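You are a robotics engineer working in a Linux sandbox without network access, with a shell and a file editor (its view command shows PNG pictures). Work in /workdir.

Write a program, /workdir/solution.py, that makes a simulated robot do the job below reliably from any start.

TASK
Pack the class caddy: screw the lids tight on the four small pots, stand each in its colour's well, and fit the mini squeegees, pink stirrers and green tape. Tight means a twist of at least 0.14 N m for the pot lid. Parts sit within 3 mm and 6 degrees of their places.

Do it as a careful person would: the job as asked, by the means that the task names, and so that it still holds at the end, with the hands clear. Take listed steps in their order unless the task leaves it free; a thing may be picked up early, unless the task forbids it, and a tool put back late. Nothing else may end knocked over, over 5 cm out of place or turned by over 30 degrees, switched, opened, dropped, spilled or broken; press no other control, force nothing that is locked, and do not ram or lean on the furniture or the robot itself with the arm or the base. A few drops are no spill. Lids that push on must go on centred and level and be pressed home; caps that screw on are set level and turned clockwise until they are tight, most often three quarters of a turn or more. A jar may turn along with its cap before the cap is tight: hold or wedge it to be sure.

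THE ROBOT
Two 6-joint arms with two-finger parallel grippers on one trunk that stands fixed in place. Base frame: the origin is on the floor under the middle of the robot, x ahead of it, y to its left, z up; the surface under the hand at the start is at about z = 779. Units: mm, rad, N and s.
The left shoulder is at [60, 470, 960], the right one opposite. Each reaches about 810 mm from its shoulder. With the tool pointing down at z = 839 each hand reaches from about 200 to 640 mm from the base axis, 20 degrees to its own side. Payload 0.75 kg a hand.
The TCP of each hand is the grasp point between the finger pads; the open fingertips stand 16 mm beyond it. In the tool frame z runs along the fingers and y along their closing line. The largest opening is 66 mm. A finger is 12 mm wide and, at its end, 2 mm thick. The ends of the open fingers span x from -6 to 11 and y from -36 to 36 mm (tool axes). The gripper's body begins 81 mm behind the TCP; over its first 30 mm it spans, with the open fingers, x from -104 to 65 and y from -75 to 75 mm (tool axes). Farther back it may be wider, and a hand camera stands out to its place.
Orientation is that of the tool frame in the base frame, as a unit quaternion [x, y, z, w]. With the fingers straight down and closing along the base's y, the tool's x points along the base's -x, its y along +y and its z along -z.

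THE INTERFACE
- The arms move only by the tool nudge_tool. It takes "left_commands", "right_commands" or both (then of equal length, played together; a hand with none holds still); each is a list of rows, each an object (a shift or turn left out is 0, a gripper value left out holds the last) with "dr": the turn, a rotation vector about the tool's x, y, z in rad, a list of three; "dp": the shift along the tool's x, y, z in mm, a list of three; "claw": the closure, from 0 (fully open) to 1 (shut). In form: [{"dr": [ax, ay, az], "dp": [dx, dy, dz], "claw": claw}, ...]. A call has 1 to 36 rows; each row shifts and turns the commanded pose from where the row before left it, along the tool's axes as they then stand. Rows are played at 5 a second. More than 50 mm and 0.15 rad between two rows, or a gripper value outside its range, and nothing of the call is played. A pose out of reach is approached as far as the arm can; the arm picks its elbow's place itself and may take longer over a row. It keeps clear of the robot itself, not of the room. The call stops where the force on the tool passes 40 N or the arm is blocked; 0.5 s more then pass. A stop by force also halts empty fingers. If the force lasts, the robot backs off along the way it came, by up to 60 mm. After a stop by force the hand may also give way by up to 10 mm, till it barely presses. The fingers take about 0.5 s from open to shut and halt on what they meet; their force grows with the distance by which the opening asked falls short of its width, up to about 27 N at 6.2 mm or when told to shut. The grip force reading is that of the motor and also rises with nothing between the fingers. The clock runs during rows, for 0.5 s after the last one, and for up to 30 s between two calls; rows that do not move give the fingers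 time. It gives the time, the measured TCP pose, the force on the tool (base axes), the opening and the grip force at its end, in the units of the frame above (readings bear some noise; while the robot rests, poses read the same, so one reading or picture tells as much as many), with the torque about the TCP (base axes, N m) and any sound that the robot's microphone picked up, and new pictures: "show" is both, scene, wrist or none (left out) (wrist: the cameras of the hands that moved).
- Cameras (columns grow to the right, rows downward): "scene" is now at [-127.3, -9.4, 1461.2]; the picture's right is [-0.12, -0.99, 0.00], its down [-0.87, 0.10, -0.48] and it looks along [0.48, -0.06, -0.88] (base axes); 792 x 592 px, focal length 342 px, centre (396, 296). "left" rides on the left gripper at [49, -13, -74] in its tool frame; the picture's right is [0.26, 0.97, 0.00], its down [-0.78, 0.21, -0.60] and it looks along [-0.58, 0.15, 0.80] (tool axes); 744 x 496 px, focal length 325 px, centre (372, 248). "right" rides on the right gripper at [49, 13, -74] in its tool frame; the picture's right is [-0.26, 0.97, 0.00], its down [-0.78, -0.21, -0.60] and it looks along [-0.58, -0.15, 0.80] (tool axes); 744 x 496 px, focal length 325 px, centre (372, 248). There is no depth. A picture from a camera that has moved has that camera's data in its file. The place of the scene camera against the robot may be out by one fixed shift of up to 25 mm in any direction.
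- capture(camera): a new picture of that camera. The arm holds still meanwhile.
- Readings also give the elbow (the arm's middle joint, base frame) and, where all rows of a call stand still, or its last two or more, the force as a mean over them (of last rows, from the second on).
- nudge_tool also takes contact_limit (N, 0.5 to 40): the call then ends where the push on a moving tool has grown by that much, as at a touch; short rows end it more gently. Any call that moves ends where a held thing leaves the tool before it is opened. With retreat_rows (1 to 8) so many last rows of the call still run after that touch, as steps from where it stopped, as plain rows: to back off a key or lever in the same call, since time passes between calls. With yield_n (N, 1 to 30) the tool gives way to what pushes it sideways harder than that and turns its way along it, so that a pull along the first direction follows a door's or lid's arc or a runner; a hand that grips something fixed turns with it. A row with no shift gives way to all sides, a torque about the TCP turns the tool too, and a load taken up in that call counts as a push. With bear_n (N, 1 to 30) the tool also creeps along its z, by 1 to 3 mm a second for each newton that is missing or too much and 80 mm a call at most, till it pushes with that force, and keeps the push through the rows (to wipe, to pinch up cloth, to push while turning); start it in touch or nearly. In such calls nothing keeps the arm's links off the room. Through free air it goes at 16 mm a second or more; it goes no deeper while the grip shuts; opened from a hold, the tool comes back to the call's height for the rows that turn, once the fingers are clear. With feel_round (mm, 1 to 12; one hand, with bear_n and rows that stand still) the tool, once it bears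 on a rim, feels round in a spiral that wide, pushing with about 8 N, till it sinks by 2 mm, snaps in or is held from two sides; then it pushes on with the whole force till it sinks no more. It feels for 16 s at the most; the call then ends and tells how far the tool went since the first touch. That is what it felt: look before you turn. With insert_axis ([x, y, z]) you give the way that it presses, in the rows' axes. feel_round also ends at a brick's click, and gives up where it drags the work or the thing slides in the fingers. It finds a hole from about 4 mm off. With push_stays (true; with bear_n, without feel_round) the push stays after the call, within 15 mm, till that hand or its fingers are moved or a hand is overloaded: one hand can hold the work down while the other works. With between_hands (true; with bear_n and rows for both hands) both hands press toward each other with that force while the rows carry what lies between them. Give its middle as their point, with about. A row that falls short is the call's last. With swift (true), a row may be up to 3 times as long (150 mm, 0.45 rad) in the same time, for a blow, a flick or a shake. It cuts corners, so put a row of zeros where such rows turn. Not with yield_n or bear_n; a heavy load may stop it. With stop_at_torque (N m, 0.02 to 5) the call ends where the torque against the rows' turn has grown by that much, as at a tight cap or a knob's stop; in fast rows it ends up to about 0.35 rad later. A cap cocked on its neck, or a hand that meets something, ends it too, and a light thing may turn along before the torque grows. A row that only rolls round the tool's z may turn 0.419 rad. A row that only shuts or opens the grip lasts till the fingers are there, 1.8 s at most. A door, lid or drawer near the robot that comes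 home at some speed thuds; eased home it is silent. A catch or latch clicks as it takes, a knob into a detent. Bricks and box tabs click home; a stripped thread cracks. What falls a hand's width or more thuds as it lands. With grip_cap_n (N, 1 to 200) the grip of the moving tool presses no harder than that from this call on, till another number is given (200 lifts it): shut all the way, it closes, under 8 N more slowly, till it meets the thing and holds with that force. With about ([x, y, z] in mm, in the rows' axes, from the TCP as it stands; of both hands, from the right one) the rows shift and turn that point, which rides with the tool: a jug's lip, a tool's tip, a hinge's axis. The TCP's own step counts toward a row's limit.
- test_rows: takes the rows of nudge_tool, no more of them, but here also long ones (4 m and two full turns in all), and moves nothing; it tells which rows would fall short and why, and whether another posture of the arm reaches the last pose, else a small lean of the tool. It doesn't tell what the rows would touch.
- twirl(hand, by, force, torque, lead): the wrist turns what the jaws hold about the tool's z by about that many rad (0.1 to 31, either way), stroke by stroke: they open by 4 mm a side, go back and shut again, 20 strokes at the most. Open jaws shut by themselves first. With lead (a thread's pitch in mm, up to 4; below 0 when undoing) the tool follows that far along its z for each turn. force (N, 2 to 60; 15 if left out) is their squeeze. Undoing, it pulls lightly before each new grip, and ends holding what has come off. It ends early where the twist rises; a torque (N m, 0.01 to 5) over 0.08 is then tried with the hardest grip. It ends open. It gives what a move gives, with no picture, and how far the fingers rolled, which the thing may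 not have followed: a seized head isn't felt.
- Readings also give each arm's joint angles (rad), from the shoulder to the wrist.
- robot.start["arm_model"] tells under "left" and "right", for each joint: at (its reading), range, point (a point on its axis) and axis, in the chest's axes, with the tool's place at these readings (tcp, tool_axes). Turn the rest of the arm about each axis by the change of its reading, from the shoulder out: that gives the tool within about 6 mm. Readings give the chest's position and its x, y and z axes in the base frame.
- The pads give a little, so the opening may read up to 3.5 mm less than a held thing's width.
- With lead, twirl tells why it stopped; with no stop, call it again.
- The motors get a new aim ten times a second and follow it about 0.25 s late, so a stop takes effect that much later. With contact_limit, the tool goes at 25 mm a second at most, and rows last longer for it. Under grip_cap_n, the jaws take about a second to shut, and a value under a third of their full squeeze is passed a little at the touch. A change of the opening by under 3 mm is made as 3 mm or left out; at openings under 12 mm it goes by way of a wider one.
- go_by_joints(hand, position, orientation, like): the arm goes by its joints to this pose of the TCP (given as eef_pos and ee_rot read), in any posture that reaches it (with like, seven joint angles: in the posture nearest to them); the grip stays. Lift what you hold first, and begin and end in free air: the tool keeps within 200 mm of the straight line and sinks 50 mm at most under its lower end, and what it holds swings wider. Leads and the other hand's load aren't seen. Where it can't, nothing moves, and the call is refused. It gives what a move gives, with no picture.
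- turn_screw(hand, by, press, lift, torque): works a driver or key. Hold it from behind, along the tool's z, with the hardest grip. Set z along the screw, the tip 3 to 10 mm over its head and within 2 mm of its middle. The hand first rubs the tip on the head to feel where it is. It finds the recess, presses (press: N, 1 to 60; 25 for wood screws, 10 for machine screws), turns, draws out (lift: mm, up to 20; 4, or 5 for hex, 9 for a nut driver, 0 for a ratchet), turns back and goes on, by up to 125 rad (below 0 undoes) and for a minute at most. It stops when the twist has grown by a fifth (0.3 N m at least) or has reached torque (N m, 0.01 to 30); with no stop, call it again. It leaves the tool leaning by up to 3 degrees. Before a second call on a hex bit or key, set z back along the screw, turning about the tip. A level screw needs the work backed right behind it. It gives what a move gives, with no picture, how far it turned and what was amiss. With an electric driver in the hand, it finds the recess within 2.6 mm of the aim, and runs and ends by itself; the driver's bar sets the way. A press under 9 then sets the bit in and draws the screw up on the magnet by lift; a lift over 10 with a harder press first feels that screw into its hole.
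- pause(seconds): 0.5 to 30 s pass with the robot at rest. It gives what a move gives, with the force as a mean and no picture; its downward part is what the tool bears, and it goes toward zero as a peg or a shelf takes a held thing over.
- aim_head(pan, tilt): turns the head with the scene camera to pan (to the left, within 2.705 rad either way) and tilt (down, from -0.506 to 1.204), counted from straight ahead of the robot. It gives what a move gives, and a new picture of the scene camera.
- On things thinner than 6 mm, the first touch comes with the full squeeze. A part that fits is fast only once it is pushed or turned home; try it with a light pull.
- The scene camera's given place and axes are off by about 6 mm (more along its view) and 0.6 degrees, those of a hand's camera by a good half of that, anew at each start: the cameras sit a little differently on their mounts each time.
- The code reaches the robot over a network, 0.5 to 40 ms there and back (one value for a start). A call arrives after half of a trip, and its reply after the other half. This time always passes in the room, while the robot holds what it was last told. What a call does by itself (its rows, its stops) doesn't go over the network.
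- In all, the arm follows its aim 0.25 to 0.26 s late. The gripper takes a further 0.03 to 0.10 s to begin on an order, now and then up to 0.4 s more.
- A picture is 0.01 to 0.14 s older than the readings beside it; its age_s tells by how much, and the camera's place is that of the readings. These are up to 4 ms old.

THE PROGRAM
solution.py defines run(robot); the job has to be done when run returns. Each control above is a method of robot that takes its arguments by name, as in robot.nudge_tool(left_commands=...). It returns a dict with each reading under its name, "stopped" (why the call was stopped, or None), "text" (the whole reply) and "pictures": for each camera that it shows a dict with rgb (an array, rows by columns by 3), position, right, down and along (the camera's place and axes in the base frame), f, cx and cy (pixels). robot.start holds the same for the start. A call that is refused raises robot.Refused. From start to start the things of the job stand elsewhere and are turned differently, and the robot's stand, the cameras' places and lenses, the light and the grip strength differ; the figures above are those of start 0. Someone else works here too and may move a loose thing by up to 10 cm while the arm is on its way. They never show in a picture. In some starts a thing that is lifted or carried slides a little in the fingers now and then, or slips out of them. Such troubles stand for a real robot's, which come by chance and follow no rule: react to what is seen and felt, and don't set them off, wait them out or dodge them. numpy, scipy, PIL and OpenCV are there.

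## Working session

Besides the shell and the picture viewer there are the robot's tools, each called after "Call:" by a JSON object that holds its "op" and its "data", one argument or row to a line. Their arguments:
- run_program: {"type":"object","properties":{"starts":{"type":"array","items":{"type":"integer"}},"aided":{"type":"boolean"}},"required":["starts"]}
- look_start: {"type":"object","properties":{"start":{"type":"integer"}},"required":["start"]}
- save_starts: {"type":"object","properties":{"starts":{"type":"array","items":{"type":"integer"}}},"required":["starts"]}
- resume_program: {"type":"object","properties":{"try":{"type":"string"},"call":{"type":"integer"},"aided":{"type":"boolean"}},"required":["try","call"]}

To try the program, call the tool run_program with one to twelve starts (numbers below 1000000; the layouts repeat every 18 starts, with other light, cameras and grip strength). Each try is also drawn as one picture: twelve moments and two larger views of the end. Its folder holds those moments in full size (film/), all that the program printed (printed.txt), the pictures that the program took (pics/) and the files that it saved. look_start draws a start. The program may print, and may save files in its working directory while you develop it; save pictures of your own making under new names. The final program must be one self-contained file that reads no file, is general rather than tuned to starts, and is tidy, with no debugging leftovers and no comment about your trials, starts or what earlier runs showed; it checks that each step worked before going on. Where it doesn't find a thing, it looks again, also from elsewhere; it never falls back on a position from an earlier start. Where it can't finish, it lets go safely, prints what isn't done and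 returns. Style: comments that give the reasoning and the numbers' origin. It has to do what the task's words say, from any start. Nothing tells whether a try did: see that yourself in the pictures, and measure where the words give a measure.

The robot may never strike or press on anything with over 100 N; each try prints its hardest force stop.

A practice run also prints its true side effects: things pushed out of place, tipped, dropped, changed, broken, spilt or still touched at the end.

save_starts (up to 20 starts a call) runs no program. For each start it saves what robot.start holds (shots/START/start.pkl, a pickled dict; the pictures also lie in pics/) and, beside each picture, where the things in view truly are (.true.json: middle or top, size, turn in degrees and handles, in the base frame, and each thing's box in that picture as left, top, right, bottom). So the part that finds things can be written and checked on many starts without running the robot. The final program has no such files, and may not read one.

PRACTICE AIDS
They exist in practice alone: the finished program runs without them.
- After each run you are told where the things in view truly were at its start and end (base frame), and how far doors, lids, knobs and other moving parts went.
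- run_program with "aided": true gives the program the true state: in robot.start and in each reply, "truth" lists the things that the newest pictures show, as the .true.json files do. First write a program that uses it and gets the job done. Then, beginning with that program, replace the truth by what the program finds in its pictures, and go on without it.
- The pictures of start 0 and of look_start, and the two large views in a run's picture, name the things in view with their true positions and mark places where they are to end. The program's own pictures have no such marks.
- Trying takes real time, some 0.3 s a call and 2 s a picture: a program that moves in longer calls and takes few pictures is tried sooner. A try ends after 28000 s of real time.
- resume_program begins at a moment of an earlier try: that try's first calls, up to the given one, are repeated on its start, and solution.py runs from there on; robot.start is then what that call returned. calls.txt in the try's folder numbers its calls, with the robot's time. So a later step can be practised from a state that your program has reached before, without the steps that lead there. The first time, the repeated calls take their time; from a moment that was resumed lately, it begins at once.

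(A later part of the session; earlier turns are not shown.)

```bash
cd /workdir; cat dev/src/l_pack.py
```

```text
# ---------------------------------------------------------------------------------------------
# Fitting things into the caddy
# ---------------------------------------------------------------------------------------------

def foot_in_sight(shape, arm, grasp):
    """A thin part whose foot leans away from the camera is hidden by its own head, and one that
    leans too far the other way points out of the picture."""
    lean = lean_of(grasp)
    hidden, beyond = (-0.8 < lean) & (lean < -0.2), (shape.grip_height + 8) * np.sin(lean) > 43
    return (25.0 * hidden + 14.0 * (beyond | (lean <= -0.8))) * (not shape.is_round)


def grip_in_caddy(world, shape, pose, boxes):
    tools = clear_of((pose @ shape.alike)[:, None] @ inverse(GRASPS), CADDY_TOP)
    return best_grip(world, tools, shape.width + RELEASE, boxes, CADDY_TOP, foot_in_sight(shape, None, GRASPS))


class Puller:
    """The back row of a caddy that stands far off is hard or impossible to reach over the pots.
    It is then first drawn nearer, by the wall between its middle wells."""

    PULL = 36.0  # leaves a margin to the 5 cm by which a thing may end out of place
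    WALL = shift(*np.mean(list(WELLS.values()), 0))

    def __init__(self, world):
        self.world, self.done = world, False

    def with_caddy(self, pose):
        world = copy.copy(self.world)
        world.caddy = pose
        return world

    def hardest_seat(self, caddy):
        """The cost of the hardest place to fill, were the caddy to stand there."""
        world, costs = self.world, []
        boxes = FURNITURE + self.with_caddy(caddy).holders()
        boxes += [box for pot in world.pots for box in SHUT_POT.boxes(caddy @ pot.seats[0])]
        for thing in world.squeegees[0], world.stirrers[0], world.tape:
            for seat in thing.seats:
                costs.append(grip_in_caddy(world, thing.shape, caddy @ seat, boxes)[0])
                boxes += thing.shape.boxes(caddy @ seat)
        say('  seats',np.array(costs))
        return max(costs)

    def run(self):
        world = self.world
        pulls = shift(y=-np.arange(0, self.PULL + 1, 4))
        room = self.with_caddy(None).room(Thing("caddy", CADDY), world.caddy @ pulls)
        pull = pulls[np.flatnonzero(room > min(room[0] - 1, 8))[-1]]
        self.done = self.hardest_seat(world.caddy) <= self.hardest_seat(world.caddy @ pull) + RELAY_COST
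        if self.done:
            return
        tools = clear_of((world.caddy @ self.WALL @ spins(2))[:, None] @ inverse(GRASPS), CADDY_TOP)
        _, arm, tool = best_grip(world, tools, 30, world.obstacles(), CADDY_TOP)
        tool = inverse(world.caddy) @ shift(z=-TIP_GAP - 10) @ tool  # the tips go 10 mm into the wells
        arm.grip(30)
        world.travel(arm, arm.solve(shift(z=LIFT) @ world.caddy @ tool @ shift(z=-LOOK_BACK / 2)))
        if not sight_caddy(hand_view(arm), world, self.WALL):
            raise Setback("the caddy is not where it was seen")
        arm.slide(shift(z=20) @ world.caddy @ tool)
        arm.settle(world.caddy @ tool, 2.5)
        arm.grip(0)
        if 9 < arm.width < 26:  # the wall is 13 mm thick at its thinnest
            self.done = True  # whatever comes of it, a second pull could take it too far
            hold = inverse(world.caddy) @ arm.pose
            arm.settle(world.caddy @ pull @ hold, 3)
            arm.relax()
            world.set_caddy(arm.pose @ inverse(hold))
        arm.grip(30)
        arm.slide(shift(z=LIFT) @ arm.pose)
        if not self.done:
            raise Setback("the fingers missed the caddy")


def check_seat(world, view, thing):
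    """A thin part can lean by 8 degrees in its slot, more than the task allows. That shows as a
    shift of its head; 0.065 for each mm of height is about 4 degrees."""
    thing.packed = False
    sight(world, view, thing)
    miss = step_between(world.caddy @ thing.seat, thing.pose)
    thing.packed = length(miss[:3]) < max(3, 0.065 * thing.shape.grip_height)
    say('  seat',thing.name,miss,thing.packed)


class Fitting:
    """Takes a thing to its seat: by eye as far as that goes, and then by feel.
    Heights are those of the thing's foot over the mouth of its hole, or the top of its peg."""

    # A hole has about 0.75 mm of play, and the arm lands as far astray by chance, so it may take a
    # few pecks. They spread along y, the camera's line of sight, where the picture tells least.
    PECKS = (0, 0, -1.2, 1.2, 0, -2.2, 2.2, -1.2, 1.2, 0)

    def __init__(self, hands, things, seat):
        self.hands, self.world, self.seat = hands, hands.world, seat
        self.thing = next((thing for thing in things if thing.seat is seat), None)
        self.inside = self.thing is not None
        pose = self.take_in_place() if self.inside else self.fetch([thing for thing in things if thing.seat is None])
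        self.depth = PEG_HEIGHT if self.thing is self.world.tape else HOLE_DEPTH
        self.foot = shift(z=-self.thing.shape.grip_height)
        self.mouth = inverse(self.world.caddy) @ pose @ self.foot @ shift(z=self.depth)
        # The hand looks from a height at which the hole shows: a thing that hangs straight hides it from low down.
        self.vantage = [0.0, 0.0, np.interp(abs(lean_of(self.thing.grasp)), (0.1, 0.4), (26, 14))]

    def fetch(self, things):
        """Take hold of one of these. Gives its pose in the seat, turned as the arm likes it."""
        goal = self.world.caddy @ self.seat, CADDY_TOP, partial(foot_in_sight, things[0].shape)
        self.thing = self.hands.easiest(things, *goal)
        leg = self.hands.bring(self.thing, *goal)
        self.arm = leg.arm
        return leg.pose

    def take_in_place(self):
        """What is in its seat but askew is set right there. Pulled out, it could jam and lift the caddy."""
        world, thing = self.world, self.thing
        self.hands.hold_nothing_but(None)
        for _ in range(3):
            _, self.arm, tool = grip_in_caddy(world, thing.shape, thing.pose, world.obstacles(but=[thing]))
            if self.hands.seize(self.arm, thing, tool):
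                poses = world.caddy @ self.seat @ thing.shape.alike
                return poses[np.argmin(np.abs(yaw_of(inverse(poses) @ self.arm.pose @ thing.grasp)))]
        raise Setback(f"no grip gets at the {thing.name}")

    def tool_at(self, x, y, height):
        return self.world.caddy @ self.mouth @ shift(x, y, height) @ inverse(self.thing.grasp @ self.foot)

    def foot_place(self):
        return origin(inverse(self.world.caddy @ self.mouth) @ self.arm.pose @ self.thing.grasp @ self.foot)

    def best_vantage(self, view):
        """Where the hand has to stand for its camera to get the seat into the picture."""
        world, arm = self.world, self.arm
        places = np.array(list(itertools.product((0, -18, 18), range(-45, 46, 15), (14, 26, 40))))
        tools, halfway = self.tool_at(*places.T), self.tool_at(*(places + [0, 0, 5]).T / 2)
        free = gaps(np.stack([tools, halfway]), world.balls(arm), world.obstacles()).min((0, -1)) > 3
        shows = view.shows(view.project(MARKS, arm.pose @ inverse(tools) @ world.caddy))
        scores = np.minimum(shows @ nearness(self.seat), 30) - length(places) / 10  # 30: two slots' worth
        return places[np.argmax(np.where(free & reached(arm.solve(tools)), scores, -np.inf))]

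    def aim(self):
        for _ in range(2):
            self.world.travel(self.arm, self.arm.solve(self.tool_at(*self.vantage)))
            view = hand_view(self.arm)
            self.hands.sight_load(view, self.arm)
            if sight_caddy(view, self.world, self.seat):
                return
            self.vantage = self.best_vantage(view)
            say('  vantage',self.vantage)
        raise Setback("the caddy is not where it was seen")

    def goes_in(self, y):
        """One peck. On the rim, the 5 mm that the arm lacks make a push of some 8 N, which may swing
        the thing round in the fingers; hence each peck has a look of its own."""
        if self.inside:  # it only has to come off the bottom, so that its foot can get to the middle
            self.inside = False
            self.arm.slide(self.tool_at(0, y, 4 - self.depth))
            self.t+=['inside',self.foot_place()]
            return True
        self.aim()
        self.arm.slide(self.tool_at(0, y, 5))
        self.arm.slide(self.tool_at(0, y, -5.5))
        self.t.append(self.foot_place())
        return self.foot_place()[Z] < -3

    def goes_home(self, y):
        """The thing may give way in the fingers rather than go into the hole, so the picture decides."""
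        grasp = self.thing.grasp
        for _ in range(2):
            self.arm.slide(self.tool_at(0, y, -self.depth - 2))
            self.hands.sight_load(hand_view(self.arm), self.arm, CADDY_TOP + 1.5)
            self.t+=['home', self.foot_place()]
            if self.foot_place()[Z] < -self.depth + 2.5:
                # With its foot hidden, only how far it has slid is seen better than before.
                self.thing.grasp = grasp @ shift(z=step_between(grasp, self.thing.grasp)[Z])
                return True
            if self.foot_place()[Z] > -3 or length(self.foot_place()[:2]) > 4:
                break
        return False

    def run(self):
        arm, thing = self.arm, self.thing
        self.t=[]
        for y in self.PECKS:
            if self.goes_in(y) and self.goes_home(y / 2):
                break
            arm.slide(shift(z=8 - self.foot_place()[Z]) @ arm.pose)
        else:
            say(' ',*self.t,'lean %.2f'%lean_of(thing.grasp))
            self.hands.set_aside(arm)  # for a fresh grip
            raise Setback(f"the {thing.name} would not go into its place")
        say(' ',*self.t,'lean %.2f'%lean_of(thing.grasp))
        if not thing.shape.is_round:  # it stays as upright as it is let go
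            arm.settle(self.tool_at(0, y / 2, -self.depth - 0.5), (1.2, 1, 4))
        say('  release',self.foot_place())
        thing.seat = self.seat
        self.hands.let_go(arm)
        thing.pose = self.world.caddy @ self.seat
        view = hand_view(arm)
        sight_caddy(view, self.world, self.seat)  # it may have been nudged
        check_seat(self.world, view, thing)
        if not thing.packed:
            raise Setback(f"the {thing.name} does not sit right")
```

```bash
cd /workdir; cat dev/src/m_lids.py dev/src/n_job.py
```

```text
# ---------------------------------------------------------------------------------------------
# Screwing the lids on
# ---------------------------------------------------------------------------------------------

LID_SET, LID_SEATED = 37.0, 33.0  # height of the lid's middle: set on the neck, and screwed down
LID_GRIP = 11.0  # from the TCP to the middle of a lid, when the fingertips just stay off the pot
STROKE = (-2.85, 2.85)  # of the wrist's roll; rising is clockwise, seen from above
PRESS = 7.0  # N, keeps the lid in its thread
TWIST = 0.28  # N m; twice what the task asks, as the reading of it is rough
FIRM_TWIST = 0.19  # still safely tight, if it is read several times running


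def bearing(arm, poses):
    return np.arctan2(*(origin(poses) - arm.shoulder).T[[Y, X]])


def wound_back(arm, places, grasp):
    """The tool, straight down and with its wrist rolled back, that holds a round thing at a place."""
    grasp = shift(*origin(grasp)) @ UPRIGHT
    places = shift(*origin(places).T) @ turn(Z, bearing(arm, places) + np.pi / 2)
    roll = np.nan_to_num(arm.solve(places @ inverse(grasp))[..., ROLL])
    return places @ turn(Z, roll - STROKE[0]) @ inverse(grasp)


def is_level(grasp):
    return abs(lean_of(grasp)) < 0.1


def slack_of(grasp):
    """How much deeper a lid should be gripped, if that matters. Held by its top edge it slips,
    and fingers that reach past it would twist the pot too."""
    slack = grasp[Z, 3] - LID_GRIP
    return slack if abs(slack) > 3 else 0.0


def level_grip_by(twister):
    return lambda arm, grasp: 0.0 if arm is twister and is_level(grasp) else np.inf


def over(pot, height):
    return pot.pose @ shift(z=height - pot.shape.grip_height)


class Lidder:
    """One hand sets the lid and runs it down. On the table the pot begins to turn along before
    the lid is tight, so it is then lifted by the lid and the other hand holds it for the rest."""

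    def __init__(self, hands):
        self.hands, self.world = hands, hands.world

    def twisting_cost(self, arm, pot, places):
        """The cost of turning a lid all the way round, with the fingers straight down."""
        tools = shift(*origin(places)[:, :2].T, TABLE + LID_SEATED + LID_GRIP) @ turn(Z, bearing(arm, places)) @ DOWN
        costs = strain(arm, np.stack([tools, shift(z=LOOK_BACK) @ tools]))
        boxes = self.world.obstacles(but=[pot])
        for i in np.flatnonzero(costs < np.inf):
            costs[i] += crowding(arm, (tools[i] @ spins(16))[:, None], 56, boxes)[0]
        return costs

    def prepare(self, pot):
        """See that the pot stands where an arm can twist its lid, and give that arm."""
        world, hands = self.world, self.hands
        for _ in range(3):
            costs = [self.twisting_cost(arm, pot, pot.pose[None])[0] for arm in world.arms]
            if min(costs) < RELAY_COST / 2 and tilt_of(pot.pose) < 0.3:
                return world.arms[np.argmin(costs)]
            hands.hold_nothing_but(pot)
            places, tolls = free_places(world, pot)
            tolls += apart(places, pot.pose) / 100
            tolls += np.min([self.twisting_cost(arm, pot, places) for arm in world.arms], 0)
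            leg = hands.bring(pot, places[np.argmin(tolls)], TABLE, any_grip)
            hands.put_down(leg.arm, leg.pose)
        raise Setback(f"there is no room to turn a lid on the {pot.name}")

    def set_lid(self, arm, pot):
        """A lid that comes down within about 1.5 mm of the middle takes hold on the neck. Farther
        off it sits cocked and 2 to 5 mm higher, and gets another peck."""
        world, hands = self.world, self.hands

        def tool_at(height):
            # A hand that bears down skids outward, so it is aimed 1 mm toward its shoulder.
            inward = shift(*unit(arm.shoulder[:2] - origin(pot.pose)[:2]))
            return inward @ wound_back(arm, over(pot, height), lid.grasp)

        def hanging(tools):
            return tools @ lid.grasp @ shift(z=pot.shape.grip_height - LID_SET)

        lid, pecked = hands.easiest(world.lids, over(pot, LID_SET), TABLE, level_grip_by(arm)), False
        for _ in range(12):
            if not pecked:
                hands.bring(lid, over(pot, LID_SET), TABLE, level_grip_by(arm))
            # From straight above the lid would hide the pot, so the hand stands back from it.
            aboves = shift(z=np.arange(0, 80, 10)) @ tool_at(LID_SET + 18)
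            asides = aboves @ shift(x=-42)
            free = np.minimum(gaps(asides, world.balls(arm), world.obstacles()).min(-1), world.room(pot, hanging(asides)))
            above, aside = aboves[np.argmax(free > 8)], asides[np.argmax(free > 8)]
            if pecked:
                arm.slide(above)
                arm.slide(aside)
            else:
                world.travel(arm, arm.solve(aside))
            view, planned = hand_view(arm), pot.pose
            hands.sight_load(view, arm)
            # The height is known to 2 mm at best. The proof that the lid has taken is that the pot comes along.
            hangs, *stands = match(view, pot, np.concatenate([[hanging(arm.pose)], grid((-8, 8), (-8, 8), 2) @ planned]))
            if pecked: say('  hangs?',hangs.round(2),max(stands).round(2))
            if pecked and hangs > max(FOUND, *stands):
                arm.slide(above)
                arm.slide(tool_at(LID_SET - 1))
                return lid
            sight(world, view, pot)
            if apart(planned, pot.pose) > 15 or tilt_of(pot.pose) > 0.3:
                raise Setback(f"the {pot.name} has been moved")
            pecked = is_level(lid.grasp)
            if pecked:
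                world.travel(arm, arm.solve(tool_at(LID_SET + 16)))
                arm.slide(tool_at(LID_SET + 9))
                arm.slide(tool_at(LID_SET - 3))
                say('  set',origin(inverse(over(pot,LID_SET))@arm.pose@lid.grasp),'grasp',origin(lid.grasp),'%.2f'%lean_of(lid.grasp))
                if -1 < (arm.pose @ lid.grasp - over(pot, LID_SET))[Z, 3] < 2.5:
                    return lid
        raise Setback(f"the lid would not go onto the {pot.name}")

    @staticmethod
    def roll(arm, angle, press=0.0):
        """Roll the wrist alone, while the other joints keep their place and press along the tool."""
        torques = arm.jacobian(arm.q)[Z] * press / 1000
        aim = arm.q + arm.lead(arm.q, np.tanh(2 * torques)) + torques / STIFFNESS
        arm.send([aim, np.r_[aim[:ROLL], angle]])

    def wind_back(self, arm):
        """Let go of the lid, roll back for another stroke and grip it again."""
        arm.relax()
        arm.grip(56)
        self.roll(arm, STROKE[0])
        if slack := slack_of(arm.load.grasp):
            arm.slide(arm.pose @ shift(z=slack))
            arm.load.grasp = shift(z=-slack) @ arm.load.grasp
        arm.grip(0)
        self.hands.check_hold(arm)

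    def run_down(self, arm):
        """Two strokes make 1.8 turns, and a lid is seated after about 1.2. The pot may be lifted
        by it once it has gone half of the way down."""
        before = arm.pose[Z, 3]
        for stroke in range(4):
            self.roll(arm, STROKE[1], PRESS)
            sunk = before - arm.pose[Z, 3]
            say('  sank %.1f'%sunk)
            self.wind_back(arm)
            if stroke > 0 and sunk > (LID_SET - LID_SEATED) / 2:
                break

    def meeting(self, arm, pot):
        """The nearest and lowest place where the other hand can grip the pot from the side:
        the pot's place, and that hand's pose as seen from there."""
        world, holder = self.world, self.world.other(arm)
        heights = TABLE + SHUT_POT.grip_height + np.arange(70, 200, 20)
        places = combine(grid((250, 600), (-250, 250), 50), shift(z=heights))
        places = places[world.over_table(carry(places, circle(25, 0, 8)))]  # in case it slips
        twists = wound_back(arm, places, pot.grasp)
        costs = strain(arm, twists[None] @ turn(Z, -STROKE[0]))
        costs += apart(places, arm.pose) / 150 + (origin(places)[:, Z] - TABLE) / 40
        # The holder's fingers lie level, its camera below, its pads well under the lid's fingertips.
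        headings = turn(Z, bearing(holder, places)[:, None] + np.linspace(-1.2, 1.2, 9))
        holds = shift(z=9 - SHUT_POT.grip_height) @ headings @ turn(Y, np.pi / 2) @ shift(z=-4)
        ways = places[:, None] @ holds @ shift(z=np.array([0, -35, -70]))[:, None, None]
        costs = costs[:, None] + strain(holder, ways)
        for place, heading in zip(*np.unravel_index(np.argsort(costs, None), costs.shape)):
            if costs[place, heading] == np.inf:
                break
            way, twister = ways[:, place, heading], world.arm_boxes(arm, arm.solve(twists[place]))
            if (gaps(way, hand_balls(OPEN), world.obstacles()).min() > 15 and gaps(way, BODY_BALLS, twister).min() > 15
                    and gaps(twists[place] @ spins(8), world.balls(arm), world.obstacles()).min() > 15
                    and world.free_way(holder, holder.solve(way[-1]), world.obstacles() + twister) is not None):
                return places[place], holds[place, heading]
        raise Setback("the hands have no room to meet")

    def twist_by(self, arm, angle):
        """Roll on, and give the wrist's torque: the mean of its reading and of what its lag says."""
        if arm.q[ROLL] + angle > STROKE[1]:
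            self.wind_back(arm)
        self.roll(arm, arm.q[ROLL] + angle)
        reading = -np.dot(arm.reply[arm.side + "_ft_torque"], arm.pose[:3, Z])
        return (reading + (arm.aim_q[ROLL] - arm.q[ROLL]) * STIFFNESS[ROLL]) / 2

    def twist_tight(self, arm, pot, friction):
        if slack_of(pot.grasp):
            self.wind_back(arm)
        twists = [0.1]  # about what the table has held against
        # A weak grip may slip a little short of TWIST, and the lid would then walk out of the fingers.
        while twists[-1] < TWIST and min(twists[-4:]) < FIRM_TWIST:
            if len(twists) > 80:
                raise Setback(f"the lid of the {pot.name} does not get tight")
            # At the thread's end the twist rises by 3 N m for each rad, so only a loose lid gets long steps.
            twists.append(self.twist_by(arm, 0.3 if twists[-1] < 0.07 else 0.12) - friction)
        say('  twists',np.array(twists[1:]),'friction %.2f'%friction)
        arm.relax()

    def tighten(self, arm, pot):
        world, holder = self.world, self.world.other(arm)
        place, hold = self.meeting(arm, pot)
        arm.slide(shift(z=15) @ arm.pose)
        world.travel(arm, arm.solve(wound_back(arm, place, pot.grasp)))
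        self.hands.sight_load(hand_view(arm), arm)
        arm.slide(wound_back(arm, place, pot.grasp))
        friction = np.mean([self.twist_by(arm, 0.1) for _ in range(3)])  # the wrist's own, as it turns freely
        hold = shift(*origin(arm.pose @ pot.grasp)) @ hold
        holder.grip(OPEN)
        world.travel(holder, holder.solve(hold @ shift(z=-70)))
        holder.slide(hold @ shift(z=-35))
        holder.settle(hold, 1.8)
        holder.grip(0)
        if not holder.holds(OPEN_POT):
            if holder.width < 5 and arm.holds(LID):  # there is nothing under the lid
                arm.load = world.take_lid_off(pot)
                arm.load.pose, arm.load.grasp = over(pot, LID_SET), pot.grasp
                pot.lose(pot.pose)
            raise Setback(f"the {holder.side} hand missed the {pot.name}")
        self.twist_tight(arm, pot, friction)
        pot.tight = True
        holder.grip(OPEN)
        holder.slide(holder.pose @ shift(z=-70))
        world.park(holder)

    def shut(self, pot):
        world, hands = self.world, self.hands
        if pot.pose is None:
            raise Setback(f"the {pot.name} is not in sight")
        arm = self.prepare(pot)
        if pot.shape is OPEN_POT:
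            lid = self.set_lid(arm, pot)
            world.put_lid_on(pot, lid)
            arm.load, pot.grasp = pot, lid.grasp
            self.run_down(arm)
        else:
            hands.bring(pot, pot.pose, TABLE, level_grip_by(arm))
        self.tighten(arm, pot)
        hands.put_down(arm, Leg(world, pot, world.caddy @ pot.seats[0], CADDY_TOP, any_grip, rest=True).pose)


# ---------------------------------------------------------------------------------------------
# The job
# ---------------------------------------------------------------------------------------------

class Job:
    TRIES, ROUNDS = 5, 2

    def __init__(self, robot):
        self.world = World([Arm(robot, side) for side in ("left", "right")])
        self.survey = Survey(robot, self.world)
        self.hands = Hands(self.world)
        self.puller, self.lidder = Puller(self.world), Lidder(self.hands)
        self.setbacks = (Setback, robot.Refused)
        self.inspected = False

    def open_steps(self):
        """The steps that are not done, in the task's order: their names, and what to call."""
        world = self.world
        steps = [("bring the caddy within reach", self.puller.run)] * (not self.puller.done)
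        steps += [(f"shut the {pot.name} for packing", partial(self.lidder.shut, pot)) for pot in world.pots if not pot.tight]
        for things in [[pot] for pot in world.pots if pot.tight] + [world.squeegees, world.stirrers, [world.tape]]:
            steps += [(f"fit a {things[0].name} at {origin(seat)[X]:+.0f} mm", partial(self.pack, things, seat))
                      for seat in things[0].seats if not any(thing.packed and thing.seat is seat for thing in things)]
        return steps + [("inspect the caddy", self.inspect)] * (not self.inspected)

    def pack(self, things, seat):
        self.inspected = False
        Fitting(self.hands, things, seat).run()

    def inspect(self):
        """Look at each half of the caddy from above, as fitting one thing may have jogged another."""
        world = self.world
        self.hands.hold_nothing_but(None)
        packed = [thing for thing in world.things if thing.packed]
        for side in -1, 1:
            middle = shift(side * CADDY_SIZE[X] / 4, 15)
            view = world.look_down_on(origin(world.caddy @ middle), world.arms, (200, 260))
            if not sight_caddy(view, world, middle):
                raise Setback("the caddy is not where it was seen")
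            for thing in packed:
                if thing.seat is not None and side * origin(thing.seat)[X] > 0:
                    check_seat(world, view, thing)
        if not all(thing.packed for thing in packed):
            raise Setback("not everything sits right")
        self.inspected = True

    def attempt(self, name, *actions):
        """Do some actions. After a setback the hands back off, the empty one first, as it may
        be holding what the other one carries."""
        try:
            for action in actions:
                action()
            return True
        except self.setbacks as setback:
            print(f"{name}: {setback}")
            say('SETBACK',[f.name for f in traceback.extract_tb(setback.__traceback__)][2:])
        for arm in sorted(self.world.arms, key=lambda arm: arm.load is not None):
            try:
                self.hands.back_off(arm)
            except self.setbacks as setback:
                print(f"backing off: {setback}")
        return False

    def work(self):
        failures = Counter()
        for allowed in self.TRIES * np.arange(1, self.ROUNDS + 1):
            while steps := [step for step in self.open_steps() if failures[step[0]] < allowed]:
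                name, action = steps[0]
                say(name)
                failures[name] += not self.attempt(name, self.survey.update, action)

    def clear_hands(self):
        self.hands.hold_nothing_but(None)
        for arm in self.world.arms:
            self.world.park(arm)

    def run(self):
        for arm in self.world.arms:
            arm.agree_on_aim()
        if any(self.attempt("find the caddy", self.survey.begin) for _ in range(self.TRIES)):
            self.work()
        any(self.attempt("clear the hands", self.clear_hands) for _ in range(self.TRIES))
        for name, _ in self.open_steps():
            print("Not done:", name)


def run(robot):
    Job(robot).run()
```

```bash
cd /workdir; cat dev/src/d_shapes.py dev/src/e_view.py dev/src/f_sight.py
```

```text
# ---------------------------------------------------------------------------------------------
# The things, as measured in close pictures
# ---------------------------------------------------------------------------------------------

TABLE = 779.0
COLOURS = ("red", "yellow", "white", "blue")

# The caddy's frame lies in the middle of its top, x from the red well to the blue, y to the back.
CADDY_SIZE = np.array([250.0, 125.0, 22.0])
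CADDY_TOP = TABLE + CADDY_SIZE[Z]
WELLS = {colour: (x, -28.0) for colour, x in zip(COLOURS, (-90.0, -30.0, 30.0, 90.0))}
RING_RADIUS = 28.0  # outer edge of the painted ring round a well
SLOTS = {"squeegee": [(-95.0, 38.0), (-45.0, 38.0)], "stirrer": [(68.0, 38.0), (103.0, 38.0)]}
SLOT_SIZE = {"squeegee": (37.0, 5.7), "stirrer": (8.7, 4.7)}
PEG, PEG_RADIUS, PEG_HEIGHT = (15.0, 38.0), 12.0, 20.0
HOLE_DEPTH = 15.0

# The drying block's frame is in the middle of its top too, x from the squeegees to the stirrers.
BLOCK_SIZE = np.array([104.0, 90.0, 29.0])
BLOCK_SLOTS = {"squeegee": [(-24.0, -25.0), (-24.0, 25.0)], "stirrer": [(33.0, -25.0), (33.0, 25.0)]}
BLOCK_DEPTH = 24.0


def circle(radius, z, count=48):
    angles = np.linspace(0, 2 * np.pi, count, endpoint=False)
    return np.stack([radius * np.cos(angles), radius * np.sin(angles), np.full(count, z)], 1)


def drum(radius, low, high, chamfer=0.0):
    ends = [circle(radius - chamfer, low), circle(radius - chamfer, high)] if chamfer else []
    return np.vstack([circle(radius, low + chamfer), circle(radius, high - chamfer)] + ends)


def slab(*levels):
    """A flat convex part from its (width, thickness, height) at several levels."""
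    return np.array([[x * width / 2, y * thickness / 2, z] for width, thickness, z in levels
                     for x in (-1, 1) for y in (-1, 1)])


class Box:
    """An obstacle: a box whose upright edges may be rounded, up to a cylinder."""

    def __init__(self, pose, low, high, rounded=False):
        self.into = inverse(pose @ shift(*np.add(low, high) / 2))
        self.half, self.top = np.subtract(high, low) / 2, (pose @ shift(*high))[Z, 3]
        self.radius = min(self.half[:2]) if rounded else 0.0

    def distance(self, points):
        beyond = np.abs(points @ self.into[:3, :3].T + self.into[:3, 3]) - self.half
        x, y, z = beyond[..., X] + self.radius, beyond[..., Y] + self.radius, beyond[..., Z]
        side = np.hypot(np.maximum(x, 0), np.maximum(y, 0)) + np.minimum(np.maximum(x, y), 0) - self.radius
        return np.hypot(np.maximum(side, 0), np.maximum(z, 0)) + np.minimum(np.maximum(side, z), 0)


class Shape:
    """A thing's form as convex parts, given upright from its foot. Its own frame is at the
    height where it is gripped, and x is the way across which it is gripped."""

    def __init__(self, parts, grip_height, is_round, lying_tilt=np.pi / 2):
        self.parts = [part - [0, 0, grip_height] for part in parts]
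        self.points = np.vstack(self.parts)
        self.grip_height, self.is_round = grip_height, is_round
        self.width = 2 * self.points[:, X].max()
        self.middle = shift(*(self.points.min(0) + self.points.max(0)) / 2)
        self.upright, self.lying = self.resting(np.eye(4)), self.resting(turn(X, lying_tilt))
        self.alike = spins(24 if is_round else 2)  # turns that leave it looking the same

    def boxes(self, pose):
        return [Box(pose, part.min(0), part.max(0), self.is_round) for part in self.parts]

    def foot(self, pose):
        """Height of the lowest point."""
        return carry(pose, self.points)[..., Z].min(-1)

    def resting(self, attitude):
        """The attitude (a turn), set down on the table with its middle over the origin."""
        centred = attitude @ inverse(self.middle)
        return shift(z=TABLE - self.foot(centred)) @ centred


LID = Shape([drum(22.7, 0, 12, 0.8)], 6, True)
OPEN_POT = Shape([drum(22, 0, 27, 1.5), drum(20.25, 26, 36)], 17, True)
SHUT_POT = Shape([drum(22, 0, 27, 1.5), drum(22.7, 27, 39, 0.8)], 33, True)
TAPE = Shape([drum(20.6, 0, 15)], 7.5, True)
CADDY = Shape([slab((*CADDY_SIZE[:2], 0), CADDY_SIZE)], CADDY_SIZE[Z], False)
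PEG_SHAPE = Shape([drum(PEG_RADIUS, 0, PEG_HEIGHT)], 10, True)
# Lying, a squeegee rests on its blade's end and its thicker handle, 0.06 rad off level.
SQUEEGEE = Shape([slab((34, 1.2, 0), (36, 4.3, 5), (36, 4.3, 39)),
                  slab((33.4, 6.2, 39), (35.4, 6.2, 40), (33.4, 8.2, 40), (35.4, 6.2, 51), (33.4, 8.2, 51), (33.4, 6.2, 52))],
                 45, False, np.pi / 2 - 0.06)
STIRRER = Shape([slab((7.85, 3.8, 0), (7.85, 3.8, 53.2)),
                 slab(*[(width, 3.8, z) for width, z in ((7.85, 52.2), (15.6, 60.2), (15.6, 78.8), (14.4, 81.2),
                                                         (11, 83.2), (6, 84.5), (0.5, 85))])], 69, False)


# ---------------------------------------------------------------------------------------------
# Pictures
# ---------------------------------------------------------------------------------------------

# A pixel's tone is three log ratios: blue to red, green to both of these, and its brightness to
# the table's. The table's wood also serves as the white balance. These are bounds on the tones.
WOOD, WOOD_BOUNDS = np.array([-0.5, 0, 0]), np.array([(-0.95, -0.12, 4.45), (-0.3, 0.1, 5.5)])
TONES = {"red": ((-9, -9, -9), (-0.6, -0.2, -0.25)), "yellow": ((-9, 0.13, -9), (-0.42, 9, 9)),
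         "white": ((-0.32, -0.1, -0.2), (0.05, 0.1, 9)), "blue": ((0.04, -0.12, -0.7), (9, 0.14, 9)),
         "lid": ((-0.7, -0.14, -9), (0.35, 0.12, -0.38)), "tape": ((-0.55, 0.14, -9), (0.15, 9, 9)),
         "squeegee": ((0.1, 0.14, -9), (9, 9, 9)), "stirrer": ((-0.95, -9, -0.95), (0, -0.11, 9))}
WORK_AREA = np.array([450, 0, TABLE, 360])  # a disc of table within reach: its middle and radius


def finger_wedges(width):
    """Hulls of the two fingers as their camera sees them, in the tool frame."""
    sections = [((-3, 10), 2.5, 16.5), ((-13, 31), 24, -55)]  # span in x, thickness, z
    return [np.array([[x, side * (width / 2 + y), z] for span, thickness, z in sections
                      for x in span for y in (0, thickness)]) for side in (-1, 1)]


class View:
    """A picture with the pose of its camera, and a mask of what is hidden in it."""

    def __init__(self, picture, camera):
        self.rgb = picture["rgb"]
        self.colour = cv2.GaussianBlur(self.rgb.astype(np.float32), (0, 0), 0.6)
        self.focal = picture["f"]
        self.centre = np.array([picture["cx"], picture["cy"]]) - 0.5  # pixels count from their middles
        self.hidden = np.zeros(self.rgb.shape[:2], np.uint8)
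        self.camera = camera
        red, green, blue = np.moveaxis(np.log(self.colour + 12), -1, 0)  # 12 keeps grain out of the darks
        tone = np.dstack([blue - red, green - (red + blue) / 2, (red + green + blue) / 3])
        probes = np.mgrid[:tone.shape[1]:4, :tone.shape[0]:4].reshape(2, -1).T
        places, tones = self.at_height(probes, TABLE), tone[probes[:, 1], probes[:, 0]]
        is_wood = np.all((tones > WOOD_BOUNDS[0]) & (tones < WOOD_BOUNDS[1]), 1)
        is_wood &= length(places - WORK_AREA[:3]) < WORK_AREA[3]
        cast = np.median(tones[is_wood] if is_wood.any() else WOOD_BOUNDS, 0) - WOOD
        unclipped = np.clip((255 - self.colour.max(-1, keepdims=True)) / 50, [0, 0, 1], 1)  # glare has no cast
        self.tone = tone - cast * unclipped
        self.likenesses = {}

    def likeness(self, name):
        """For each pixel, from 0 to 1, whether it has this colour."""
        if name not in self.likenesses:
            low, high = TONES[name]
            inside = np.minimum(self.tone - low, high - self.tone) / [0.12, 0.08, 0.3]
            self.likenesses[name] = np.clip(0.5 + inside.min(-1), 0, 1).astype(np.float32)
        return self.likenesses[name]

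    def project(self, points, pose=np.eye(4)):
        seen = carry(inverse(self.camera) @ pose, points)
        return seen[..., :2] / np.maximum(seen[..., 2:], 1.0) * self.focal + self.centre

    def at_height(self, pixels, z):
        rays = np.insert((pixels - self.centre) / self.focal, 2, 1.0, -1) @ self.camera[:3, :3].T
        return origin(self.camera) + rays * (z - self.camera[Z, 3]) / np.minimum(rays[..., 2:], -1e-3)

    def hull(self, points, pose=np.eye(4)):
        return cv2.convexHull(np.clip(self.project(points, pose), -4000, 4000).round().astype(np.int32))

    def hide(self, points, pose, margin=3):
        hull = self.hull(points, pose)
        cv2.fillConvexPoly(self.hidden, hull, 1)
        cv2.polylines(self.hidden, [hull], True, 1, 2 * margin)

    def without(self, things, margin=3):
        """The same view with these things hidden too."""
        view = copy.copy(self)
        view.hidden = self.hidden.copy()
        for thing in things:
            points = carry(thing.pose, thing.shape.points)
            view.hide(np.maximum(points, [-np.inf, -np.inf, thing.floor()]), np.eye(4), margin)
        return view

    def shows(self, pixels):
        rows, columns = self.hidden.shape
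        inside = np.all((pixels > 3) & (pixels < [columns - 4, rows - 4]), -1)
        return inside & (sample(self.hidden, pixels, cv2.INTER_NEAREST) == 0)


def hand_view(arm):
    view = View(arm.robot.capture(camera=arm.side)["pictures"][arm.side], arm.camera(arm.q))
    for wedge in finger_wedges(arm.width):
        view.hide(wedge, arm.pose)
    view.hidden[int(0.8 * len(view.hidden)):] = 1  # the fingers' roots fill the lowest fifth
    return view


def sample(image, pixels, method=cv2.INTER_LINEAR):
    rows = pixels.astype(np.float32).reshape(-1, pixels.shape[-2], 2)
    values = [cv2.remap(image, batch, None, method, borderMode=cv2.BORDER_REPLICATE)
              for batch in np.array_split(rows, len(rows) // 30000 + 1)]  # remap takes 32767 rows at most
    return np.concatenate(values).reshape(pixels.shape[:-1] + image.shape[2:])


def strongest_step(image, pixels, normals, span, contrast):
    """Search across an outline for the edge: where it is, to a part of a pixel, and how strong.
    contrast rates the colour steps (inside less outside) along each line of search."""
    offsets = np.arange(-span - 1, span + 1.01, 0.5)
    profile = sample(image, pixels[:, None] + offsets[:, None] * normals[:, None])
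    score = contrast(profile[:, :-2] - profile[:, 2:])
    best, each = np.argmax(score[:, 1:-1], 1) + 1, np.arange(len(pixels))
    before, peak, after = score[each, best - 1], score[each, best], score[each, best + 1]
    offset = offsets[best + 1] + 0.25 * (before - after) / np.minimum(before - 2 * peak + after, -1e-6)
    is_peak = (peak >= before) & (peak >= after)
    return pixels + np.where(is_peak, offset, 0)[:, None] * normals, np.where(is_peak, peak, 0)


class Fit:
    """A model's pose, fitted to edges in a view. find_edges(pose, span) gives the model's points
    in view, the edges found for them, the normals there and the weights (0: no edge). spread says
    how far the pose may differ from the guess, as a step in the guess's axes."""

    def __init__(self, view, guess, spread, find_edges, spans, start=None):
        pose = guess if start is None else start
        prior = np.diag(1 / np.square(spread))
        self.support, self.count, self.information = 0.0, 0, np.zeros((6, 6))
        nudges = np.array([step_pose(step) for step in 1e-4 * np.eye(6)])
        for span in spans:
            points, edges, normals, weights = find_edges(pose, span)
            if np.count_nonzero(weights) < 8:
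                self.support, self.count = 0.0, 0
                break
            for _ in range(4):
                misfit = np.sum((view.project(points, pose) - edges) * normals, -1)
                slope = (np.sum((view.project(points, pose @ nudges) - edges) * normals, -1) - misfit).T / 1e-4
                # Cauchy weights shed edges that belong to something else.
                trust = weights / (1 + (misfit / (0.25 * span)) ** 2) / max(0.25 * span, 1.0) ** 2
                self.information = slope.T @ (trust[:, None] * slope)
                pull = slope.T @ (trust * misfit) + prior @ step_between(guess, pose)
                pose = pose @ step_pose(-np.linalg.solve(self.information + prior, pull))
            self.count = np.count_nonzero((weights > 0) & (np.abs(misfit) < 1.0))
            self.support = self.count / len(points)
        self.pose = pose


# ---------------------------------------------------------------------------------------------
# Seeing the caddy
# ---------------------------------------------------------------------------------------------

# The way that red, green and blue change from the wood to each painted ring, and to a dark slot.
RING_STEPS = unit(np.array([[-0.15, -0.9, -0.3], [0.3, 0.55, 0.1], [0.3, 0.6, 1.1], [-0.3, 0.3, 1.1]]))
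SLOT_STEP = unit(np.array([-1.0, -1.0, -0.8]))


def caddy_marks():
    """Points along the edges on the caddy's top, with outward normals and colour steps.
    The top's own outline is wood against wood, so it has no step (zero)."""
    marks = []
    for (x, y), step in zip(WELLS.values(), RING_STEPS):
        marks += [(RING_RADIUS * normal + [x, y, 0], normal, step) for normal in circle(1, 0)]
    oblongs = [(centre, SLOT_SIZE[kind], SLOT_STEP) for kind in SLOTS for centre in SLOTS[kind]]
    for centre, size, step in oblongs + [((0, 0), CADDY_SIZE, np.zeros(3))]:
        for along, side in itertools.product((X, Y), (-1, 1)):
            normal, half = side * np.eye(3)[1 - along], size[along] / 2 - 1.2  # keep off the corners
            middle = np.r_[centre, 0] + normal * size[1 - along] / 2
            marks += [(middle + offset * np.eye(3)[along], normal, step)
                      for offset in np.linspace(-half, half, int(3 * np.sqrt(size[along]) if step.any() else size[along] / 8))]
    return [np.array(column) for column in zip(*marks)]


MARKS, MARK_NORMALS, MARK_STEPS = caddy_marks()
PAINTED = MARK_STEPS.any(1)


def best_caddy_pose(view, poses, use=PAINTED):
    """Of many poses, the one at which the rings and slots stand out most from the wood."""
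    tone = cv2.GaussianBlur(np.log(view.colour + 12), (0, 0), 1.2)
    scores = []
    for batch in np.array_split(poses, len(poses) // 500 + 1):
        inner, outer = (view.project((MARKS + side * 2.2 * MARK_NORMALS)[use], batch) for side in (-1, 1))
        steps = np.sum((sample(tone, inner) - sample(tone, outer)) * MARK_STEPS[use], -1)
        scores.append(np.sum(np.clip(steps, -0.4, 0.4) * view.shows(inner), -1))
    return poses[np.argmax(np.concatenate(scores))]


def fit_caddy(view, guess, spread, start=None, spans=(8, 6, 4, 3, 2, 2), weights=np.ones(len(MARKS))):
    def find_edges(pose, span):
        pixels = view.project(MARKS, pose)
        along = unit(view.project(MARKS + 0.1 * np.cross(MARK_NORMALS, [0, 0, 1]), pose) - pixels)
        normals = np.stack([along[:, 1], -along[:, 0]], 1)
        use = view.shows(pixels) & (weights > 0) & (PAINTED | (span <= 3))  # the outline is easily confused
        if not use.any():
            return MARKS[use], pixels[use], normals[use], weights[use]
        edges, strength = strongest_step(
            view.colour, pixels[use], normals[use], span,
            lambda steps: np.where(PAINTED[use, None], np.sum(steps * MARK_STEPS[use, None], -1), length(steps)))
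        return MARKS[use], edges, normals[use], weights[use] * (strength > 6)  # 6 is above the grain

    return Fit(view, guess, np.array(spread, float), find_edges, spans, start)


# ---------------------------------------------------------------------------------------------
# Seeing the loose things
# ---------------------------------------------------------------------------------------------

def outline(view, thing, poses, count, floor):
    """For each part of a thing: points spread evenly along its outline in the view, their pixels,
    the outward normals, and which of them show (those below floor are inside a holder)."""
    directions = circle(1, 0, count)[:, :2].T
    extents = [view.project(part, poses) @ directions for part in thing.shape.parts]
    for part, extent, tone in zip(thing.shape.parts, extents, thing.tones):
        corners = part[np.argmax(extent, -2)]
        sides = np.diff(view.project(np.concatenate([corners, corners[:, :1]], 1), poses), axis=1)
        ends = np.cumsum(length(sides), 1)
        along = ends[:, -1:] * (np.arange(count) + 0.5) / count
        side = np.arange(len(poses))[:, None], np.sum(ends[:, None] < along[..., None], -1)
        share = ((ends[side] - along) / np.maximum(length(sides)[side], 1e-9))[..., None]
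        points = share * corners[side] + (1 - share) * np.roll(corners, -1, 1)[side]
        pixels = view.project(points, poses)
        shows = view.shows(pixels) & (carry(poses, points)[..., Z] > floor)
        for other in extents:
            if other is not extent and tone != "lid":  # a lid stands out against its pot too
                shows &= np.any(pixels @ directions > other.max(1)[:, None], -1)
        yield points, pixels, unit(sides[side])[..., ::-1] * [1, -1], shows


FOUND, TRACE = 0.26, 0.12  # matches: a thing in plain sight gives about 0.5, bare table about 0


def match(view, thing, poses, floor=0.0):
    """How well a thing would fit at each pose, up to 1: its colour just inside its outline and
    not just outside. The worst half of the outline counts again, as the corner of something large
    fits on one half only."""
    halves = np.array([np.roll(np.arange(24) < 12, first) for first in range(24)], float)
    scores = [np.zeros(0)]
    for batch in (poses[first:first + 1000] for first in range(0, len(poses), 1000)):
        offset = np.maximum(2 * view.focal / length(origin(batch) - origin(view.camera)), 1.6)[:, None, None]
        parts = []
        for tone, (_, pixels, normals, shows) in zip(thing.tones, outline(view, thing, batch, 24, floor)):
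            inner, outer = (sample(view.likeness(tone), pixels + k * offset * normals) for k in (-1, 1.3))
            by_half = (((inner - outer) * shows) @ halves + 0.3) / (shows @ halves + 1)  # unseen: a weak fit
            parts.append((by_half.mean(1) + by_half.min(1)) / 2)
        scores.append(np.mean(parts, 0))
    return np.concatenate(scores)


def worth_matching(view, thing, poses):
    """A quick test for many poses: is the thing's colour there at all?"""
    top = thing.shape.parts[-1]
    probes = 0.7 * top[::len(top) // 8] + 0.3 * top.mean(0)
    return sample(view.likeness(thing.tones[-1]), view.project(probes, poses)).mean(1) > 0.3


def fit_thing(view, thing, guess, spread, start=None, floor=0.0, spans=(9, 6, 4, 3, 2, 2)):
    # The colour's own step says precisely where an edge is, and the likeness that it is the right one.
    images = [np.dstack([view.colour, cv2.GaussianBlur(view.likeness(tone), (0, 0), 1.5)]) for tone in thing.tones]

    def contrast(steps):
        return length(steps[..., :3]) * np.sqrt(np.clip(4 * steps[..., 3], 0, 1))

    def find_edges(pose, span):
        found = []
        for image, part in zip(images, outline(view, thing, pose[None], 96, floor)):
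            points, pixels, normals, shows = (column[0] for column in part)
            edges, strength = strongest_step(image, pixels, normals, span, contrast)
            found.append([column[shows] for column in (points, edges, normals, 1.0 * (strength > 3))])
        return [np.concatenate(column) for column in zip(*found)]

    return Fit(view, guess, np.array(spread, float), find_edges, spans, start)


TABLE_GRID = grid((180, 760), (-560, 560), 4)  # all of the table that the arms can reach


def find_caddy(view):
    """The caddy anywhere on the table: likely places of its yellow ring, then any turn about those."""
    places = TABLE_GRID @ shift(z=CADDY_TOP)
    ring, beyond = (sample(view.likeness("yellow"), view.project(circle(radius, 0, 16), places)).mean(1)
                    for radius in (RING_RADIUS - 3, RING_RADIUS + 6))
    poses = combine(places[np.argsort(beyond - ring)[:60]], spins(180)) @ inverse(shift(*WELLS["yellow"]))
    return best_caddy_pose(view, poses)
```

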